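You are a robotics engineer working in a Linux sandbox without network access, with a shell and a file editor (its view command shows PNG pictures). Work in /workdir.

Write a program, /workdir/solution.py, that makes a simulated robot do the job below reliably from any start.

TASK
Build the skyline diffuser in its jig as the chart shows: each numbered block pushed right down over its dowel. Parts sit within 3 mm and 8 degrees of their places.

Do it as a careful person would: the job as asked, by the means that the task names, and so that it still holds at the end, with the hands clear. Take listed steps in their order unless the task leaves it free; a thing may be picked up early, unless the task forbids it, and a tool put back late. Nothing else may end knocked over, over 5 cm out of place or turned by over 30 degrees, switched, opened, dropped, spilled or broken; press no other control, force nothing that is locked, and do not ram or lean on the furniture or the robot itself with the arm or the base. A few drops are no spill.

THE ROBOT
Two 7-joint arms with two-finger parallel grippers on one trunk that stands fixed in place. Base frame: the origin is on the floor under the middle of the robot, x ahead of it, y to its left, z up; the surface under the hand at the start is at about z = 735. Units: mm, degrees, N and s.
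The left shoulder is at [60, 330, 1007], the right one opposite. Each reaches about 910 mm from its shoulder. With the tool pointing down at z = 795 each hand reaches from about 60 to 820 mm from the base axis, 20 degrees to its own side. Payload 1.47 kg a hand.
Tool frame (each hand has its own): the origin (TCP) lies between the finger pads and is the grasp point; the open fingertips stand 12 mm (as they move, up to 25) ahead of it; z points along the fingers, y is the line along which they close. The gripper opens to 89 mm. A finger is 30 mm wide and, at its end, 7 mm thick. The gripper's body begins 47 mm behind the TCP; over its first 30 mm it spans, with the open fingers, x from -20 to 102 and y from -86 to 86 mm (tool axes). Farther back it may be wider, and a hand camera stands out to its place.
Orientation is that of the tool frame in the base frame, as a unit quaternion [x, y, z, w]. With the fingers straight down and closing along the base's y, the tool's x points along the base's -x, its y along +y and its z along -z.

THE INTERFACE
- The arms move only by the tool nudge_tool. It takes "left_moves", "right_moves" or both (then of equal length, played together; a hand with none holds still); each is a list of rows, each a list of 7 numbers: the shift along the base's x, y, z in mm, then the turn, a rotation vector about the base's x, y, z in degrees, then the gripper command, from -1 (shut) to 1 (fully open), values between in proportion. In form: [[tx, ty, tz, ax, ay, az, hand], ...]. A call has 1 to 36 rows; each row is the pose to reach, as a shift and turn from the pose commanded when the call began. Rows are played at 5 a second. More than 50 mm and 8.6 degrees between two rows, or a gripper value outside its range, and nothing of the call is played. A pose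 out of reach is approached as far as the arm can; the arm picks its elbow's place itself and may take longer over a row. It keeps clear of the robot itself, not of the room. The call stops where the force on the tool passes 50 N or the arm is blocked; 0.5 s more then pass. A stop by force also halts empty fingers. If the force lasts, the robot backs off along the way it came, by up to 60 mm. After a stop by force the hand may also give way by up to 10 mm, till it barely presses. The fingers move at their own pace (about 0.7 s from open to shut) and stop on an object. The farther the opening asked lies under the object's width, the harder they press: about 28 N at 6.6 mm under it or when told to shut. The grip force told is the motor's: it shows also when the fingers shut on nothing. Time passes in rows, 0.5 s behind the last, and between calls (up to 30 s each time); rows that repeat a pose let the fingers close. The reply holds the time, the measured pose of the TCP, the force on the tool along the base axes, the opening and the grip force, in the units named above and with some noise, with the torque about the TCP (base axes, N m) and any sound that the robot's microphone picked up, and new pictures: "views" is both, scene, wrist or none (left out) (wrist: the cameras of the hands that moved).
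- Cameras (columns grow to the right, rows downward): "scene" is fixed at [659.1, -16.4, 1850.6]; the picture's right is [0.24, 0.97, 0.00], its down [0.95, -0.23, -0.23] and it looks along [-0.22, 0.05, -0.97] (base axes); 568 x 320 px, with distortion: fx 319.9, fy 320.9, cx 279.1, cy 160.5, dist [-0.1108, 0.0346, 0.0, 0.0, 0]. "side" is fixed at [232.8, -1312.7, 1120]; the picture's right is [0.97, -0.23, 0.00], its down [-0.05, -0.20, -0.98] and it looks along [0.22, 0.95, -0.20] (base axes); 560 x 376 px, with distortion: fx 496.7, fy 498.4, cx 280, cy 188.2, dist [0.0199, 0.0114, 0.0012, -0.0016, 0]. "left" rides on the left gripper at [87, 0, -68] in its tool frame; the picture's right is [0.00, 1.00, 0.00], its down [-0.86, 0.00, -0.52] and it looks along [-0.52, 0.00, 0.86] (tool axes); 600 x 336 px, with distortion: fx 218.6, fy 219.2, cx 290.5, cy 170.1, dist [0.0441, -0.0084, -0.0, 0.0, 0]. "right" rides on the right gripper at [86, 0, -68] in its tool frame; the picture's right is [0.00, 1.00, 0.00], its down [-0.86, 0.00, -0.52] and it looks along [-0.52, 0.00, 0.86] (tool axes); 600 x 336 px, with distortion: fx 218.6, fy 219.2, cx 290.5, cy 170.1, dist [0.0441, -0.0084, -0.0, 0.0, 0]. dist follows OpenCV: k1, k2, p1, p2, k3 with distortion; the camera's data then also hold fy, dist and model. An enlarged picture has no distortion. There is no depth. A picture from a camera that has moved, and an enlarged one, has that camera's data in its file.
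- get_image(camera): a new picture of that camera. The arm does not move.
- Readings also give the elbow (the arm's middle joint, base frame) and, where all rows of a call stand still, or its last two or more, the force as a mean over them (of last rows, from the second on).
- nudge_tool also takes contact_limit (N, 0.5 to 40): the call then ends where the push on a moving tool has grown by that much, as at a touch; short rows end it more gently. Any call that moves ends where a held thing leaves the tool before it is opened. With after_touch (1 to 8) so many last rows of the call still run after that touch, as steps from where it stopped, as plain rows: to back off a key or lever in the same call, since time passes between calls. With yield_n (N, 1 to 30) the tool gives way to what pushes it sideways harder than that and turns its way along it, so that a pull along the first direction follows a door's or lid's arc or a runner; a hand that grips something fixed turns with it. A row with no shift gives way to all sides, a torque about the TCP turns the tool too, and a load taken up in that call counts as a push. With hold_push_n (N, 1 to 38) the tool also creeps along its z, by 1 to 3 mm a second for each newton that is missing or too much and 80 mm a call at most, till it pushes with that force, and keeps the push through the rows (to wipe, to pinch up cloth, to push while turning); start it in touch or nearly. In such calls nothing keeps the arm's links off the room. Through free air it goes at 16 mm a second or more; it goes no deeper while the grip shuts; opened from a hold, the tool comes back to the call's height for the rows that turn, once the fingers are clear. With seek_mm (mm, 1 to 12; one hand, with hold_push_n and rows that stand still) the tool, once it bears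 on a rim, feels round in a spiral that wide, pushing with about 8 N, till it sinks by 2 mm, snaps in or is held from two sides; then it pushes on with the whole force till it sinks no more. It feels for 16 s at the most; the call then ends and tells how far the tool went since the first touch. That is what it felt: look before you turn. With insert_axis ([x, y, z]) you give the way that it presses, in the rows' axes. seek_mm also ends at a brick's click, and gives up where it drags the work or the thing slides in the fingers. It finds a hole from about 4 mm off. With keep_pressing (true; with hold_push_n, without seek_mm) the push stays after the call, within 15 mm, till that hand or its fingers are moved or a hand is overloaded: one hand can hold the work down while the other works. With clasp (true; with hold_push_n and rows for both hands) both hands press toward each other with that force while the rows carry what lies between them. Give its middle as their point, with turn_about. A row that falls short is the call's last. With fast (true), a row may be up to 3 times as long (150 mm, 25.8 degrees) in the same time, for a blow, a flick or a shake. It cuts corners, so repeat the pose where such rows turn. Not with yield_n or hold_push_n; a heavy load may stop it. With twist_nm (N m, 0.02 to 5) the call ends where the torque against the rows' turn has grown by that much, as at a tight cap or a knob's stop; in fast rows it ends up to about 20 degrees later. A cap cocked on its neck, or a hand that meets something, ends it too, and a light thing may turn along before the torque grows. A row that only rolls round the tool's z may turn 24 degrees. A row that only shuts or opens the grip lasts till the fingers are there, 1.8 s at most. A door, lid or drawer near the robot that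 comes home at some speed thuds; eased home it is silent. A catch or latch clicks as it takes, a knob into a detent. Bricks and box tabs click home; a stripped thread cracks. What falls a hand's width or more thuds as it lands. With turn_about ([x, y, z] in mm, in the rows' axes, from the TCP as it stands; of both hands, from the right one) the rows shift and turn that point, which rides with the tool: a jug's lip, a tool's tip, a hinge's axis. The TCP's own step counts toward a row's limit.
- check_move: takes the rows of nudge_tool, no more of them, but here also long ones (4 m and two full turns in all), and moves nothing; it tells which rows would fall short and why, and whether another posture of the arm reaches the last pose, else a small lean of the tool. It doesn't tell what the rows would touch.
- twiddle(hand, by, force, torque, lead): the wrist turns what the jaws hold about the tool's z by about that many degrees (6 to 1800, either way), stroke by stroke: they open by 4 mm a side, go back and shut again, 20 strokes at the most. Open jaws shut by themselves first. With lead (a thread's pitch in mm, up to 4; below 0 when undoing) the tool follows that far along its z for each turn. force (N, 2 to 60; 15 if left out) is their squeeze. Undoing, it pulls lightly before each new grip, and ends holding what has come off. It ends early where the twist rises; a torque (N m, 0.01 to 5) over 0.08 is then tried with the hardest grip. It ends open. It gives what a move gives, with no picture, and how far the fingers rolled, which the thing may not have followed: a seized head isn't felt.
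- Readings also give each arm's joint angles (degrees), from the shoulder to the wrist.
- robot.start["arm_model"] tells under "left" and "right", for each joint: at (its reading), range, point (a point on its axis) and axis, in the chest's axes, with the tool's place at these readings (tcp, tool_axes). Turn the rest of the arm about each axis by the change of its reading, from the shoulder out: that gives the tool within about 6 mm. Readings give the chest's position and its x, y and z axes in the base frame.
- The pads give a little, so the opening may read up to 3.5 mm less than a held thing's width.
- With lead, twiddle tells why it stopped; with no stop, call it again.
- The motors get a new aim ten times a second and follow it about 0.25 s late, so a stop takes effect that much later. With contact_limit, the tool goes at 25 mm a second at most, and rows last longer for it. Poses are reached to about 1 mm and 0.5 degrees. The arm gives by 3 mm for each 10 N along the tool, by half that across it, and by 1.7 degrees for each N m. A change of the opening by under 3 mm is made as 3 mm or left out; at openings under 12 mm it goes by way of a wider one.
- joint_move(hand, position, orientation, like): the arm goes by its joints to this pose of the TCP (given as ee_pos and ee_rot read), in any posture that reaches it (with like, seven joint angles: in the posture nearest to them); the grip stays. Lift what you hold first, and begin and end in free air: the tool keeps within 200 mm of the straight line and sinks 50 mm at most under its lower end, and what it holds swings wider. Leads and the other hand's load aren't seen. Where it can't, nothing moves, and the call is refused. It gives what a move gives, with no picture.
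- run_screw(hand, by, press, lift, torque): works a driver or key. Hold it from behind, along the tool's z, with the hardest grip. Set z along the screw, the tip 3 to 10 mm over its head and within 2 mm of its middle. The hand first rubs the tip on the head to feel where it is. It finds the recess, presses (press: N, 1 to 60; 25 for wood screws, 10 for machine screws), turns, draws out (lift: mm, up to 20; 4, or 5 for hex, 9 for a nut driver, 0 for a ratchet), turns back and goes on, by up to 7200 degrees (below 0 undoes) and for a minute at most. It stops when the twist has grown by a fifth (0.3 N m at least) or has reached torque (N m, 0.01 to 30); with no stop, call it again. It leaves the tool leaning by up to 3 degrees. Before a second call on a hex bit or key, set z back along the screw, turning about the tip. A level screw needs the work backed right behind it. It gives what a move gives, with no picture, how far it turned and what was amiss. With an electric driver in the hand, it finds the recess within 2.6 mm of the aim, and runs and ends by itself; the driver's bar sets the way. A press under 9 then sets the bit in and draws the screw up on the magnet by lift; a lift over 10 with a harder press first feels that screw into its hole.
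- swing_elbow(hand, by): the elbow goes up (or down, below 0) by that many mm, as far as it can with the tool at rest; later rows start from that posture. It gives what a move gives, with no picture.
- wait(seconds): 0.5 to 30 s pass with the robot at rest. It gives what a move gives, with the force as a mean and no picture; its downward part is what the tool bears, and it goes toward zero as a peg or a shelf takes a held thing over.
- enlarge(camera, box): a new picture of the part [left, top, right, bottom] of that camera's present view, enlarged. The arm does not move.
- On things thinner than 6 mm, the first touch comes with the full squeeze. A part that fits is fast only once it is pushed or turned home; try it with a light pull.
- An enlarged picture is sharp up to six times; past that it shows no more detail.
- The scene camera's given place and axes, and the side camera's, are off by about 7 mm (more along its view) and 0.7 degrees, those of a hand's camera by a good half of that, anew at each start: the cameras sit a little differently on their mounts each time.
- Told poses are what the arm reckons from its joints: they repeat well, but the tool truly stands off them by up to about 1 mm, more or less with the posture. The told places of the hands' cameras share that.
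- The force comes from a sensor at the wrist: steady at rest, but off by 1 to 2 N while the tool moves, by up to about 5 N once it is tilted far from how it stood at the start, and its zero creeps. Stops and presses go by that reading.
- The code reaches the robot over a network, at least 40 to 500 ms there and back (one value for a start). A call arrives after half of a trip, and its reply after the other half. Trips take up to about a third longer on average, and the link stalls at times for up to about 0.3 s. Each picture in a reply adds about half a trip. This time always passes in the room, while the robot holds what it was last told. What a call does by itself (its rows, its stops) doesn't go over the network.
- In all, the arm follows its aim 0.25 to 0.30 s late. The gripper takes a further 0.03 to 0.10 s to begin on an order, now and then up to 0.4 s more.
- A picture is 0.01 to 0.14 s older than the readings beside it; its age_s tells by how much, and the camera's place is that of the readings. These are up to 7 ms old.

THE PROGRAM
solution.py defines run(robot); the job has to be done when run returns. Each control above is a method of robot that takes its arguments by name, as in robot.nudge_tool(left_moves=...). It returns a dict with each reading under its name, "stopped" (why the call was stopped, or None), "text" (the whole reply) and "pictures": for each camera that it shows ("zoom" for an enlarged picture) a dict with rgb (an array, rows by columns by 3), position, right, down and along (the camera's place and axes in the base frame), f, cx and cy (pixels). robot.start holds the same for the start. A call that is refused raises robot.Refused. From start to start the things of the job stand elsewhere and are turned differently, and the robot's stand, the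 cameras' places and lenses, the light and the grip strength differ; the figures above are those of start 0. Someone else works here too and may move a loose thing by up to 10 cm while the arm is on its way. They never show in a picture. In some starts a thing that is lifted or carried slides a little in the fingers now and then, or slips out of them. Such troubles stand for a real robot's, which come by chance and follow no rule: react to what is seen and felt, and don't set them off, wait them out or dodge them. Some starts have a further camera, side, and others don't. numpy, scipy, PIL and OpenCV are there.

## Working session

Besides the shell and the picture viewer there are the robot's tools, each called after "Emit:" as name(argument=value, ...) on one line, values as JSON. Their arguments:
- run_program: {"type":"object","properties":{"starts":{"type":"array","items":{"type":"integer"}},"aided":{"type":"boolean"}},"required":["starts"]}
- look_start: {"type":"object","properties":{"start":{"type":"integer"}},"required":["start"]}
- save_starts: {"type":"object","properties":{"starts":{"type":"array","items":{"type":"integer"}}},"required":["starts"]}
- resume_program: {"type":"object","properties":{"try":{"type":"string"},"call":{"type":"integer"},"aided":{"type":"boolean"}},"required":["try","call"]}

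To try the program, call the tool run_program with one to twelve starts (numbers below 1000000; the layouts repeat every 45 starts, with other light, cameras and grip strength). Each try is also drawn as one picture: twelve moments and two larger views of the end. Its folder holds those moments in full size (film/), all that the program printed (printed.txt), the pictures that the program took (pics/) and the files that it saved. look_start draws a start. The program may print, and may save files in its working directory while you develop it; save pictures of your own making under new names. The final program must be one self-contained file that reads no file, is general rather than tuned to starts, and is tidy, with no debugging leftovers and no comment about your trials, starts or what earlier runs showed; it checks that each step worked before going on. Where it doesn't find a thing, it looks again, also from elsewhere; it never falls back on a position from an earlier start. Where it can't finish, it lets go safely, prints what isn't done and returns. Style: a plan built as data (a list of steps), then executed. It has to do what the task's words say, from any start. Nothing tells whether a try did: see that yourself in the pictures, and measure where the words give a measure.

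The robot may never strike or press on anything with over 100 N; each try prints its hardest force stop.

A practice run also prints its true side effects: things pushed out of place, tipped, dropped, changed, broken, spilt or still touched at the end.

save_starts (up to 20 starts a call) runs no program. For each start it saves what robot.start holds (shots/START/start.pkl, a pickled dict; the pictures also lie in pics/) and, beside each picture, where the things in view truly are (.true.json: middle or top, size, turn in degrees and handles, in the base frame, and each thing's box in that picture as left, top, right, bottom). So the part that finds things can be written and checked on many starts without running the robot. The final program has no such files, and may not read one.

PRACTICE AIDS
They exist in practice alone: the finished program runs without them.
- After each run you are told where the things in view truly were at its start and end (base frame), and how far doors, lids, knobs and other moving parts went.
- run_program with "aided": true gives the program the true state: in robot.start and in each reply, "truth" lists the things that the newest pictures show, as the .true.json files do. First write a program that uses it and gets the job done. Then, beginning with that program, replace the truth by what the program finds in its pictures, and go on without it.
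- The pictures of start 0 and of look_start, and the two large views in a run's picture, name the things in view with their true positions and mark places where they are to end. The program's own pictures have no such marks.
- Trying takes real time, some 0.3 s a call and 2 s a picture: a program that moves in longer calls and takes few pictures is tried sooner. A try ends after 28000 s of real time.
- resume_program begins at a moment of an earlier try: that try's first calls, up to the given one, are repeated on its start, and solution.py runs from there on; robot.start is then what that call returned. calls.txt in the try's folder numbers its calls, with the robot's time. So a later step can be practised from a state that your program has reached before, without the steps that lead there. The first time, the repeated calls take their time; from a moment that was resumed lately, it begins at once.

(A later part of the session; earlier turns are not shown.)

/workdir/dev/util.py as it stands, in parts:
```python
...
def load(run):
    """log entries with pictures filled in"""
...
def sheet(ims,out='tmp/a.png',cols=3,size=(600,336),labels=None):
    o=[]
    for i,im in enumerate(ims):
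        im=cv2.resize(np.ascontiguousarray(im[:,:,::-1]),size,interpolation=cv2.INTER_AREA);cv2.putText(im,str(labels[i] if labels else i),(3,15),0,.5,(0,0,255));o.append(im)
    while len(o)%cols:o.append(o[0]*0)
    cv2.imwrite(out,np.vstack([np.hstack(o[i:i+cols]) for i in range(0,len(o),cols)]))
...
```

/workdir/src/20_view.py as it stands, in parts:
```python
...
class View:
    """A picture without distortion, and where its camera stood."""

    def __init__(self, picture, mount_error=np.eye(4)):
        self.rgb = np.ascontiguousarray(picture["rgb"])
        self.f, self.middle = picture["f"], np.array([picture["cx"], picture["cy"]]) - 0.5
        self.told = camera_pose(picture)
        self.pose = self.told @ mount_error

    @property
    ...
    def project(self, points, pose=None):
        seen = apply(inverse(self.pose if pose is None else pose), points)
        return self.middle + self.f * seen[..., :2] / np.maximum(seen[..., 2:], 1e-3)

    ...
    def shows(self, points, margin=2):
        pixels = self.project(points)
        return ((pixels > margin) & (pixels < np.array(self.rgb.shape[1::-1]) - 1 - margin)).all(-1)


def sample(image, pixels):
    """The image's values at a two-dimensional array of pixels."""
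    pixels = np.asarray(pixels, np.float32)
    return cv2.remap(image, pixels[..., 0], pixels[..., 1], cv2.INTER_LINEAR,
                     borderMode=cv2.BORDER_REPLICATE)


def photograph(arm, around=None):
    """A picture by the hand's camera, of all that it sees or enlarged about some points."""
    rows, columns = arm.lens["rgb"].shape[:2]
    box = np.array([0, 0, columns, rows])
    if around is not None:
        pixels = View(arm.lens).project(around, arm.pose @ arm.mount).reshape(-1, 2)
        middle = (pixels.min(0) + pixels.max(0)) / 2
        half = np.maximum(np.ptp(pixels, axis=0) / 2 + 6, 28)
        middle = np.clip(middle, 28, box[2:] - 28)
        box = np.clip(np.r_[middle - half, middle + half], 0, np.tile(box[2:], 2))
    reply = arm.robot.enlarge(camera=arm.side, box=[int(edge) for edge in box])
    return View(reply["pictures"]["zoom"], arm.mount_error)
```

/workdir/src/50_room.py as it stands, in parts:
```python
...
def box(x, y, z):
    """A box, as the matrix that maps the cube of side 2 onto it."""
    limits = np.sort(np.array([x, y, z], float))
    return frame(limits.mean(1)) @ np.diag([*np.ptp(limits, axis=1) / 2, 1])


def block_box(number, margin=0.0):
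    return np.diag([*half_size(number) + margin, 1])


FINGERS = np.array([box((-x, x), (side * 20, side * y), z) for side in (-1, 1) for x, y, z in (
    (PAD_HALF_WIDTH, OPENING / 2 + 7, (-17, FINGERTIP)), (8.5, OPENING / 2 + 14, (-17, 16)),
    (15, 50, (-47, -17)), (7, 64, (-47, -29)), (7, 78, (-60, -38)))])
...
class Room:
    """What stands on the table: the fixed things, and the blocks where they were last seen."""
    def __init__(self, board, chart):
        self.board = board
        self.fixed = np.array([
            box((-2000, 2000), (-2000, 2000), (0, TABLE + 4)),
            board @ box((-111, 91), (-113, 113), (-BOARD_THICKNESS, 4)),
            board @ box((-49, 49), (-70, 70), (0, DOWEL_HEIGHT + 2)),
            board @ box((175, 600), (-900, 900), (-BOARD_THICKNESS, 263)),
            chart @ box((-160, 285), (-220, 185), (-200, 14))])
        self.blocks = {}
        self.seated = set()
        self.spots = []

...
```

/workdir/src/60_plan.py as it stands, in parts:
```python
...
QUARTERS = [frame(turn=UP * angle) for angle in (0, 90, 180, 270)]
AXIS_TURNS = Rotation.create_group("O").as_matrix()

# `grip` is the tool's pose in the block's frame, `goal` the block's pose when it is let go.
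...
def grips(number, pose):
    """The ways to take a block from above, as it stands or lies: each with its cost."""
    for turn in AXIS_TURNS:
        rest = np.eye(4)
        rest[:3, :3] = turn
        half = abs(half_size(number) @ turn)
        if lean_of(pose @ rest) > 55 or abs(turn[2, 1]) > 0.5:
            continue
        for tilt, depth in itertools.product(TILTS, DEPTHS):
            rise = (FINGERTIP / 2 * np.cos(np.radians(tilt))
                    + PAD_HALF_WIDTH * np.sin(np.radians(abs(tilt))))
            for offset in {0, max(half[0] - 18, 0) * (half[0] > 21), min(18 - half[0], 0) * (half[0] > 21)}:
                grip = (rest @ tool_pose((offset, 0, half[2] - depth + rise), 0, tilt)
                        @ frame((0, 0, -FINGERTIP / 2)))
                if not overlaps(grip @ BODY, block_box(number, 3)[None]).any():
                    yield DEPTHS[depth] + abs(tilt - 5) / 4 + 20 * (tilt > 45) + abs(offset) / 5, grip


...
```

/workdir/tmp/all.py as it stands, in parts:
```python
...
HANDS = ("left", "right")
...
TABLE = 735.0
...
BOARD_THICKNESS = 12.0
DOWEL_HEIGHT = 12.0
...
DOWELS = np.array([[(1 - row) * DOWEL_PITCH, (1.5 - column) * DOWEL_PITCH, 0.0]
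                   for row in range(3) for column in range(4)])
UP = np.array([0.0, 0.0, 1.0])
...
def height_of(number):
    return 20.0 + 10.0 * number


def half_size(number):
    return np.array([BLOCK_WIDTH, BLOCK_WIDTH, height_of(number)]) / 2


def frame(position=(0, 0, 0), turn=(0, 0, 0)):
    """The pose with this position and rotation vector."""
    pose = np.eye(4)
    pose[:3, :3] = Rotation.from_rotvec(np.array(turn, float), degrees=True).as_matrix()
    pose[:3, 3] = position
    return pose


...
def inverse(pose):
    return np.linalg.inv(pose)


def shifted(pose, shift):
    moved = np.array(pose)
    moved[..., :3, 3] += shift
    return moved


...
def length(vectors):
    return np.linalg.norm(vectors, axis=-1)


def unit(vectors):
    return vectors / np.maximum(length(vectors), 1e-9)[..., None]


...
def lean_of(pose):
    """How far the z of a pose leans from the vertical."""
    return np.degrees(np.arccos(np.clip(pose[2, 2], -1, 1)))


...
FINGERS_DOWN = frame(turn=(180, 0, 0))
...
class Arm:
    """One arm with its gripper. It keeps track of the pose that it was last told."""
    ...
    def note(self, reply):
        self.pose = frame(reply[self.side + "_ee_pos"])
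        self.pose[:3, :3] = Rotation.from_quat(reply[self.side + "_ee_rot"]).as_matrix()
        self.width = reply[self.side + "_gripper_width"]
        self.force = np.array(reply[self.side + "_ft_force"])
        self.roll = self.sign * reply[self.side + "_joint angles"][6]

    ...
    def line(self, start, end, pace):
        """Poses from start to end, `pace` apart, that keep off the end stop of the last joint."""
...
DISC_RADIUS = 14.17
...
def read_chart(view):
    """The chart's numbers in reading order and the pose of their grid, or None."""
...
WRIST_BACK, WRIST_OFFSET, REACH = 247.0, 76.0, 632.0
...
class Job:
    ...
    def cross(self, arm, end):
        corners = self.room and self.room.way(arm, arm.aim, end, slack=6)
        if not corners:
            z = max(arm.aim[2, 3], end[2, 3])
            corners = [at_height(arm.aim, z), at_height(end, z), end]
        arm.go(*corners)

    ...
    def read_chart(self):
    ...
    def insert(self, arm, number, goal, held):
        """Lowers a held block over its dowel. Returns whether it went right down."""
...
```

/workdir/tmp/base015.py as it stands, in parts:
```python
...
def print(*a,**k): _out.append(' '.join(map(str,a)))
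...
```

View /workdir/tmp/a.png

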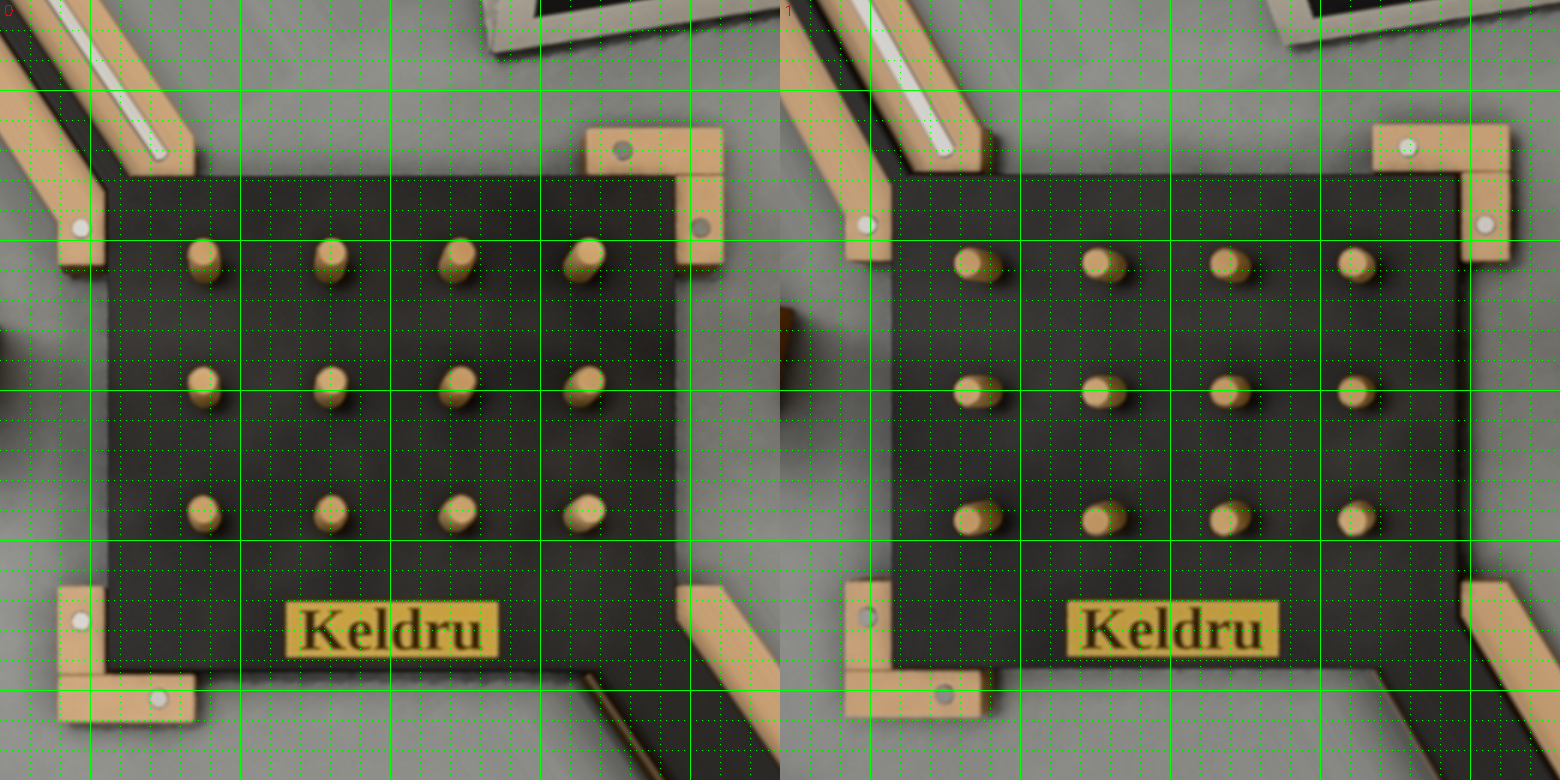

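```bash
cd /workdir && cat > src/55_fallen.py <<'E'


# ---------------------------------------------------------------------------- fallen blocks

CUBE = np.array(list(itertools.product((-1, 1), repeat=3)))
AXIS_TURNS = np.array([frame(turn=turn)
                       for turn in Rotation.create_group("O").as_rotvec(degrees=True)])
# What has the colour of wood on the board: the jig's corners, the dowels and the brass plate.
TRIMMINGS = np.array(
    [box((x * across - 11, x * 101 - 11), (y * along, y * 113), (-BOARD_THICKNESS, 1))
     for x in (-1, 1) for y in (-1, 1) for across, along in ((51, 93), (81, 63))]
    + [frame(dowel) @ box((-7, 7), (-7, 7), (0, DOWEL_HEIGHT + 1)) for dowel in DOWELS]
    + [box((-91, -68), (-38, 38), (0, 1))])

# `wood` is 1 where a picture shows wood that nothing known accounts for, -1 where it shows
# no wood, and 0 where it doesn't tell.
Clue = namedtuple("Clue", "view wood")


def covered_by(view, boxes):
    """The pixels of a picture that boxes cover."""
    mask = np.zeros(view.rgb.shape[:2], np.uint8)
    for corners in (apply(solid, CUBE) for solid in boxes):
        hull = cv2.convexHull(np.clip(view.project(corners) * 8, -1e6, 1e6).astype(np.int32))
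        cv2.fillConvexPoly(mask, hull, 1, shift=3)
    return mask > 0


def clue_from(view, room, without=None):
    red, _, blue = cv2.split(cv2.GaussianBlur(view.rgb.astype(np.float32), (0, 0), 0.8))
    warmth = np.log((red + 4) / (blue + 4))
    blocks = [pose @ block_box(number, 2 if number in room.seated else 4)
              for number, pose in room.blocks.items() if number != without]
    hidden = covered_by(view, [*view.tool @ FINGERS, room.chart])
    known = covered_by(view, [*room.board @ TRIMMINGS, *blocks])
    grey = np.percentile(np.append(warmth[~hidden & ~known & (blue > 40)], 0), 25)
    wood = np.clip((warmth - grey - 0.3) / 0.1, -1, 1).astype(np.float32)
    wood[hidden | known] = 0
    return Clue(view, wood)


def blurred(clue, near, blur):
    """A clue's picture, blurred by so many mm at this point."""
    sigma = blur * clue.view.f / length(near - clue.view.eye)
    image = cv2.GaussianBlur(clue.wood, (0, 0), sigma, borderType=cv2.BORDER_CONSTANT)
    image[[0, -1]] = image[:, [0, -1]] = 0
    return image


def surface(half, spacing):
    """Points all over a box, and the area that each stands for as a vector along its normal."""
    points, areas = [], []
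    for axis, sign in itertools.product(range(3), (-1, 1)):
        ticks = [(np.arange(count) + 0.5) / count * 2 - 1 for count in np.ceil(2 * half / spacing)]
        ticks[axis] = [sign]
        face = np.array(list(itertools.product(*ticks))) * half
        points += list(face)
        areas += [np.eye(3)[axis] * sign * 4 * half.prod() / half[axis] / len(face)] * len(face)
    return np.float32(points), np.float32(areas)


def on_surface(view, image, poses, points, areas):
    """For each pose, an image's values at points of a body, and the area that each shows."""
    relative = np.float32(inverse(view.pose) @ poses)
    seen = relative[:, :3, :3] @ points.T + relative[:, :3, 3:]
    pixels = (seen[:, :2] / np.maximum(seen[:, 2:], 1)).swapaxes(1, 2) * view.f + view.middle
    eye = inverse(relative)[:, :3, 3]
    shown = np.maximum(eye @ areas.T - (points * areas).sum(1), 0) / length(eye)[:, None]
    return sample(image, pixels), shown


class Outline:
    """Tells how well poses of a block account for the wood in pictures."""

    def __init__(self, clues, room, number, near, grain):
        self.images = [(clue.view, blurred(clue, near, grain / 3)) for clue in clues]
        self.body = surface(half_size(number), grain)
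        self.halo = surface(half_size(number) + 8, 10)
        points = self.body[0]
        self.on_disc = (points[:, 2] == points[:, 2].max()) & (length(points[:, :2]) < DISC_RADIUS)
        self.solids = inverse(np.array(
            [room.board @ box((-92, 70), (-94, 94), (-100, -2)), room.table]
            + [pose @ block_box(other, -2) for other, pose in room.blocks.items()
               if other != number and length(pose[:2, 3] - near[:2]) < 150]))
        self.probes = surface(half_size(number), 14)

    def score(self, poses):
        """The area of wood that each pose accounts for, less what speaks against the pose."""
        total = 0
        for view, image in self.images:
            wood, shown = on_surface(view, image, poses, *self.body)
            total += (np.where(self.on_disc, -np.maximum(wood, 0), wood) * shown).sum(1)
        points, areas = self.probes
        relative = np.float32(self.solids[:, None] @ poses)
        inside = abs(relative[..., :3, :3] @ points.T + relative[..., :3, 3:]).max(2) < 1
        return total / len(self.images) - 0.3 * inside.any(0) @ length(areas)

    def shares(self, pose):
        """What the pictures show of a pose, in parts of its area: wood, no wood, wood around it."""
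        sums = np.zeros(4)
        for view, image in self.images:
            (wood,), (shown,) = on_surface(view, image, pose[None], *self.body)
            (wider,), (halo,) = on_surface(view, image, pose[None], *self.halo)
            within = np.maximum(wood, 0) @ shown
            sums += (within, np.maximum(-wood, 0) @ (shown * ~self.on_disc),
                     np.maximum(wider, 0) @ halo - within, shown.sum())
        return sums[:3] / sums[3]

    def climb(self, poses, keep, steps):
        """The best poses, each improved by random steps of these sizes."""
        random = np.random.default_rng(0)
        scores = self.score(poses)
        best = np.argsort(-scores)[:keep]
        poses, scores = poses[best], scores[best]
        for step in steps:
            changes = random.normal(0, step, (keep, 10, 6)) * (random.random((keep, 10, 6)) < 0.5)
            turns = Rotation.from_rotvec(2 * changes[..., 3:].reshape(-1, 3), degrees=True)
            tried = shifted(np.repeat(poses[:, None], 10, 1), changes[..., :3])
            tried[..., :3, :3] = turns.as_matrix().reshape(keep, 10, 3, 3) @ tried[..., :3, :3]
            tried = np.concatenate([poses[:, None], tried], 1)
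            gains = np.column_stack([scores, self.score(tried[:, 1:].reshape(-1, 4, 4)).reshape(keep, 10)])
            poses, scores = tried[range(keep), gains.argmax(1)], gains.max(1)
        return poses[np.argsort(-scores)]


def stray_wood(clues, room, count=6):
    """The points over the table that look most like the middle of an unknown wooden thing."""
    x, y, z = np.meshgrid(np.arange(-260, 200, 8), np.arange(-640, 560, 8), np.arange(5, 170, 15))
    points = apply(room.board, np.stack([x, y, z], -1))
    votes = np.zeros(x.shape, np.float32)
    for clue in clues:
        pixels = clue.view.project(points).reshape(len(x), -1, 2)
        wood = sample(blurred(clue, clue.view.eye * (1, 1, 0) + UP * TABLE, 6), pixels).reshape(x.shape)
        votes += np.minimum(wood, 2 * wood)
    best = votes.max(2)
    best -= 1.5 * cv2.blur(np.maximum(best, 0), (15, 15))
    points = np.take_along_axis(points, votes.argmax(2)[..., None, None], 2)[:, :, 0]
    found = []
    while best.max() > 0.5 and len(found) < count:
        found.append(points.reshape(-1, 3)[best.argmax()])
        best[length((points - found[-1])[..., :2]) < 45] = 0
    return found


def rough_poses(clues, room, number, near):
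    """Likely poses of a block that takes in this point, the best first."""
    reach = height_of(number) / 2 - 10
    turns = [frame(turn=UP * yaw) @ frame(turn=(0, pitch, 0)) @ frame(turn=UP * roll)
             for pitch, roll in ((0, 0), (180, 0), (90, 0), (65, 0), (115, 0), (40, 0), (140, 0), (90, 30), (90, -30))
             for yaw in range(0, 360, 15)]
    poses = np.array([frame(near + UP * z) @ turn @ frame(UP * along) for turn in turns
                      for along in np.linspace(-reach, reach, 2 + number // 3) for z in (0, 10)])
    return Outline(clues, room, number, near, 10).climb(poses, 12, np.geomspace(7, 1.5, 14))


def fine_pose(clues, room, number, poses):
    """The best pose near some rough ones, and its shares."""
    outline = Outline(clues, room, number, poses[0, :3, 3], 4)
    pose = outline.climb((poses[:, None] @ AXIS_TURNS).reshape(-1, 4, 4), 4, np.geomspace(3, 1, 8))[0]
    pose = outline.climb(pose @ AXIS_TURNS, 1, np.geomspace(1.5, 0.2, 30))[0]
    return pose, outline.shares(pose)
E
python3 - <<'E'
import re
p='/workdir/src/50_room.py';s=open(p).read()
s=s.replace('''        self.board = board
        self.fixed = np.array([
            box((-2000, 2000), (-2000, 2000), (0, TABLE + 4)),
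''','''        self.board = board
        self.table = box((-2000, 2000), (-2000, 2000), (0, TABLE - 2))
        self.chart = chart @ box((-150, 275), (-170, 175), (-10, 0))
        self.fixed = np.array([
            shifted(self.table, UP * 6),
''')
open(p,'w').write(s)
p='/workdir/src/60_plan.py';s=open(p).read()
s=s.replace('AXIS_TURNS = Rotation.create_group("O").as_matrix()\n','').replace('''    for turn in AXIS_TURNS:
        rest = np.eye(4)
        rest[:3, :3] = turn
''','''    for rest in AXIS_TURNS:
        turn = rest[:3, :3]
''')
open(p,'w').write(s)
p='/workdir/src/20_view.py';s=open(p).read()
s=s.replace('''    def __init__(self, picture, mount_error=np.eye(4)):''','''    def __init__(self, picture, arm):''').replace('''        self.pose = self.told @ mount_error
''','''        self.pose = self.told @ arm.mount_error
        self.tool = self.told @ inverse(arm.mount)
''').replace("View(arm.lens)","View(arm.lens, arm)").replace('["zoom"], arm.mount_error)','["zoom"], arm)')
open(p,'w').write(s)
E
cat > tmp/t17.py <<'E'
import sys;sys.path.insert(0,'dev');from util import *
globals().update(src())
import re,time
np.set_printoptions(suppress=True,precision=2,linewidth=200)
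class R: pass
def draw(im,view,solid,col):
    p=view.project(apply(solid,CUBE))
    for a,b in itertools.combinations(range(8),2):
        if abs(CUBE[a]-CUBE[b]).sum()==2: cv2.line(im,tuple(p[a].round().astype(int)),tuple(p[b].round().astype(int)),col,1)
ims=[]
for run,side,n in (('015_start13','right',7),('015_start18','right',2),('015_start16','right',2),('015_start14','right',2),('013_start2','left',1)):
    L=load('runs/'+run);r=R();r.start=L[0][2];arms={h:Arm(r,h) for h in HANDS}
    txt=open(f'runs/{run}/out.txt').read().split('\n') if os.path.exists(f'runs/{run}/out.txt') else open(f'runs/{run}/printed.txt').read().split('\n')
    for h,l in zip(HANDS,txt):
        v=[float(x) for x in re.findall(r'-?\d+\.\d*',l)];board=frame(v[:3],v[3:6]);arms[h].mount_error=frame(v[6:9],v[9:12])
    P=[(i,x[1]['camera'],p) for i,x in enumerate(L) if i and isinstance(x[2],dict) for p in x[2]['pictures'].values()]
    ch=[c for c in (read_chart(View(pic(p),arms[h])) for i,h,p in P[11:13]) if c][0]
    room=Room(board,ch[1]);T={}
    for x in L:
        if isinstance(x[2],dict):
            for t in x[2].get('truth',[]):
                if 'diffuser block' in t['name']: T[round((t['size'][2]-20)/10)]=t
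    for k,t in T.items():
        if k!=n: room.blocks[k]=frame(t['centre'],UP*t['yaw'])
    last=max(i for i,x in enumerate(L) if isinstance(x[2],dict) and x[0]=='nudge_tool' and 0<=x[2][side+'_gripper_width']<45)
    views=[View(pic(p),arms[h]) for i,h,p in P if i>last+0]
    for v in views: v.tool=v.tool
    FINGERS[:]=FINGERS
    t0=time.time();clues=[clue_from(v,room) for v in views]
    seeds=stray_wood(clues,room);print(run,len(views),'truth',T[n]['centre'],T[n]['yaw'],T[n].get('tilt'),np.array(seeds).round(),round(time.time()-t0,1))
    res=[]
    for s in seeds:
        ps=rough_poses(clues,room,n,s);o=Outline(clues,room,n,s,10);res.append((o.score(ps[:1])[0],ps));print('   ',ps[0][:3,3],ps[0][:3,2],res[-1][0].round(),o.shares(ps[0]),round(time.time()-t0,1))
    ps=max(res,key=lambda x:x[0])[1]
    pose,sh=fine_pose(clues,room,n,ps[:4]);print('  =>',pose[:3,3],pose[:3,2],pose[2,:3],sh,round(time.time()-t0,1))
    for c in clues[:3]:
        im=(c.view.rgb*0.6+np.dstack([c.wood>0,0*c.wood,c.wood==0])*80).astype(np.uint8);draw(im,c.view,pose@block_box(n),(0,255,0));ims.append(im)
sheet(ims)
E
OMP_NUM_THREADS=1 python3 tmp/t17.py
```

```text
015_start13 5 truth [600.0, -296.0, 755.0] -139.0 90 [[ 585. -274.  768.]
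 [ 618. -321.  752.]
 [ 588.  -74.  752.]
 [ 539.  -35.  752.]
 [ 631. -201.  888.]
 [ 510. -180.  902.]] 0.0
    [ 604.32 -300.08  754.2 ] [ 0.67 -0.74 -0.  ] 3472.0 [ 0.87  0.   -0.08] 0.2
    [ 603.07 -298.14  754.41] [ 0.67 -0.74  0.02] 3501.0 [ 0.89  0.01 -0.09] 0.3
    [581.79 -69.09 826.02] [0.31 0.04 0.95] -21.0 [0.06 0.07 0.01] 0.5
    [548.3  -38.33 814.18] [-0.32  0.07 -0.94] 62.0 [0.05 0.03 0.02] 0.6
    [ 643.48 -191.35  953.08] [ 0.16 -0.07  0.98] 45.0 [ 0.05  0.03 -0.01] 0.7
    [ 507.24 -144.46  965.36] [ 0.18 -0.56 -0.81] 11.0 [ 0.02  0.02 -0.01] 0.8
  => [ 604.27 -299.26  753.48] [ 0.68 -0.73 -0.  ] [ 1.   -0.03 -0.  ] [ 0.93  0.01 -0.05] 0.9
015_start18 5 truth [495.0, -88.0, 755.0] -42.0 90 [[ 508.  -96.  752.]
 [ 484. -160.  902.]] 0.0
    [496.28 -88.83 757.57] [-0.91  0.4   0.05] 755.0 [ 0.43  0.07 -0.06] 0.1
    [ 464.09 -170.56  919.07] [-0.03  0.56 -0.83] 29.0 [ 0.02  0.01 -0.  ] 0.2
  => [494.88 -88.35 754.1 ] [-0.45 -0.89  0.02] [0.02 1.   0.02] [ 0.47  0.06 -0.04] 0.2
015_start16 3 truth [586.0, -112.0, 767.0] 163.0 90 [[ 607. -120.  767.]
 [ 565.  -41.  902.]
 [ 568. -169.  902.]] 0.0
    [ 589.58 -113.83  768.28] [-0.98 -0.16 -0.07] 728.0 [ 0.39  0.01 -0.03] 0.1
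    [566.25 -31.4  889.52] [-0.44 -0.89  0.08] 84.0 [0.05 0.   0.  ] 0.1
    [ 548.68 -178.15  893.78] [0.85 0.51 0.14] 18.0 [ 0.03  0.02 -0.  ] 0.2
  => [ 589.83 -114.85  770.13] [ 0.04  0.02 -1.  ] [ 0.05 -0.01 -1.  ] [0.43 0.02 0.01] 0.2
015_start14 3 truth [501.0, -40.0, 755.0] -101.0 90 [[ 534. -103.  782.]
 [ 589.  -14.  887.]
 [ 535. -159.  902.]
 [ 638.  -45.  797.]
 [ 526.  -47.  902.]
 [ 557.   34.  797.]] 0.0
    [521.37 -96.55 778.14] [-0.38  0.56 -0.73] 251.0 [0.14 0.02 0.03] 0.1
    [579.67 -12.3  879.21] [-0.67 -0.75 -0.01] 143.0 [ 0.09  0.02 -0.01] 0.1
    [ 523.11 -170.93  896.68] [-0.11 -0.64 -0.76] 81.0 [ 0.05  0.   -0.02] 0.2
    [627.65 -35.64 795.82] [ 0.6  -0.77 -0.23] 188.0 [0.12 0.03 0.01] 0.2
    [524.5  -34.69 892.25] [-0.37  0.78 -0.49] 59.0 [ 0.04  0.01 -0.02] 0.3
    [568.18  22.3  792.01] [-0.01 -1.    0.02] 71.0 [ 0.15  0.11 -0.02] 0.3
  => [521.37 -99.76 766.77] [-0.78 -0.57  0.27] [-0.95 -0.16  0.27] [0.17 0.05 0.05] 0.4Traceback (most recent call last):
  File "/workdir/tmp/t17.py", line 17, in <module>
    ch=[c for c in (read_chart(View(pic(p),arms[h])) for i,h,p in P[11:13]) if c][0]
       ~~~~~~~~~~~~~~~~~~~~~~~~~~~~~~~~~~~~~~~~~~~~~~~~~~~~~~~~~~~~~~~~~~~~~~~~~~^^^
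IndexError: list index out of range
```

```bash
cd /workdir && cat > dev/fk.py <<'E'
import numpy as np
from scipy.spatial.transform import Rotation
def fk(model,q,chest):
    T=np.eye(4);pts=[]
    for at,p,ax,v in zip(model['at'],model['point'],model['axis'],q):
        pts.append(T[:3,:3]@p+T[:3,3]+chest)
        R=Rotation.from_rotvec(np.array(ax)*(v-at),degrees=True).as_matrix();M=np.eye(4);M[:3,:3]=R;M[:3,3]=p-R@p;T=T@M
    return np.array(pts),T[:3,:3]@model['tcp']+T[:3,3]+chest
E
cat > tmp/t18.py <<'E'
import sys;sys.path.insert(0,'dev');from util import *;from fk import fk
globals().update(src())
np.set_printoptions(suppress=True,precision=0,linewidth=200)
class R: pass
rows=[]
for run in sorted(glob.glob(sys.argv[1])):
    L=pickle.load(open(run+'/log.pkl','rb'));r=R();r.start=L[0][2];arms={h:Arm(r,h) for h in HANDS}
    for n,k,x in L[1:]:
        for h in HANDS:
            if n=='nudge_tool' and h+'_moves' in k and isinstance(x,dict):
                a=arms[h];a.note(x);q=x[h+'_joint angles']
                if a.pose[2,3]>900: continue
                pts,tcp=fk(r.start['arm_model'][h],q,np.array(r.start['chest position']))
                along=a.pose[:3,2];back=a.pose[:3,3]-WRIST_BACK*along;e=[]
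                for dz in (0,-100,-200,-400):
                    inw=unit(np.cross(along,np.cross(a.shoulder+UP*dz-back,along)));e.append(length(back+76*inw-pts[4]))
                rows.append([lean_of(a.pose@FINGERS_DOWN),*e,q[4],q[5],length(pts[4]-a.shoulder),length(tcp-a.pose[:3,3])])
rows=np.array(rows)
for lo,hi in ((0,20),(20,35),(35,50),(50,70)):
    s=rows[(rows[:,0]>=lo)&(rows[:,0]<hi)]
    if len(s): print(lo,len(s),'mean',s.mean(0),'max',s.max(0),'min',s.min(0))
E
python3 tmp/t18.py 'runs/01[45]_*'
```

```text
0 724 mean [  8.  23.  23.  23.  24.   7.  47. 499.   1.] max [ 16. 151. 151. 151. 150. 126.  74. 649.   1.] min [  0.   0.   0.   0.   0. -53. -90. 252.   0.]
20 113 mean [ 30.  34.  37.  41.  47.  36.  44. 520.   1.] max [ 31.  70.  79.  85.  96.  82.  81. 621.   1.] min [ 30.   0.   0.   0.   1. -65.   2. 284.   0.]
35 64 mean [ 45.  39.  37.  35.  35.  -5.  17. 499.   1.] max [ 46.  96.  90.  86.  91.  83.  83. 609.   1.] min [ 45.   4.   2.   2.   0. -83. -35. 344.   0.]
```

```bash
cd /workdir && grep -h "is off by" runs/01[45]_*/out.txt | tr -d '[]' | awk '{print $5,$6,$7,$8}' | python3 -c "
import sys,numpy as np
a=np.loadtxt(sys.stdin);print(len(a),a.mean(0).round(2),a.std(0).round(2),abs(a).max(0))"; grep -E "move|off by|again|seek" runs/015_start23/out.txt | head -30 | paste -sd' ' | cut -c1-1200; python3 - <<'E'
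import pickle
L=pickle.load(open('/workdir/runs/015_start23/log.pkl','rb'));last={}
for i,x in enumerate(L):
    if isinstance(x[2],dict):
        for t in x[2].get('truth',[]):
            if 'diffuser block' in t['name'] and t['size'][2] in (30,50):
                v=(t['centre'],t['yaw'])
                if last.get(t['size'][2])!=v: print(i,t['size'][2],v);last[t['size'][2]]=v
E
```

```text
130 [ 0.29  0.08 -0.35  0.26] [0.69 0.7  0.61 0.61] [2.1 2.2 2.5 2. ]
moved 1 [396. 112. 750.] [397. 122. 750.] 403 move 1 left tilt 0 cost 26   1 is off by [ 1.3 -0.5] -2.5 -0.0 move 2 right tilt 0 cost 9   2 is off by [ 0.6 -0.3] -1.3 1.0 move 3 right tilt 15 cost 29   3 is off by [ 0.3 -0. ] -1.2 -0.1 move 4 right tilt 0 cost 2   again: rise -1.2 off [0.8 0.5]   4 is off by [0.4 0.2] -1.0 1.0 move 5 right tilt 0 cost 2   5 is off by [1.2 0.3] -1.5 1.2 move 6 right tilt 0 cost 2   6 is off by [-0.3  0.4] -0.9 0.4 move 7 right tilt 0 cost 1   7 is off by [-1.3  1.1] -0.9 0.8 move 8 right tilt 0 cost 1   8 is off by [-0.3  2.2] -0.8 0.5 move 9 left tilt 15 cost 3   9 is off by [-0.1 -0.3] -0.5 -0.6 move 10 left tilt 45 cost 10   10 is off by [0.9 1.2] -0.3 -0.2 move 11 right tilt 45 cost 27   11 is off by [0.3 1. ] 0.1 -0.1 move 12 left tilt 15 cost 10
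0 30.0 ([396.0, 123.0, 750.0], -87.0)
0 50.0 ([461.0, -481.0, 760.0], -11.0)
44 30.0 ([396.0, 122.0, 750.0], -87.0)
46 30.0 ([522.0, -58.0, 853.0], -90.0)
47 30.0 ([523.0, -58.0, 790.0], -90.0)
49 30.0 ([524.0, -58.0, 762.0], -90.0)
75 50.0 ([565.0, -56.0, 867.0], 0.0)
76 50.0 ([566.0, -56.0, 825.0], 0.0)
78 50.0 ([566.0, -57.0, 772.0], 0.0)
93 30.0 ([525.0, -57.0, 762.0], -90.0)
208 30.0 ([525.0, -57.0, 762.0], -86.0)
208 50.0 ([566.0, -57.0, 772.0], 4.0)
```

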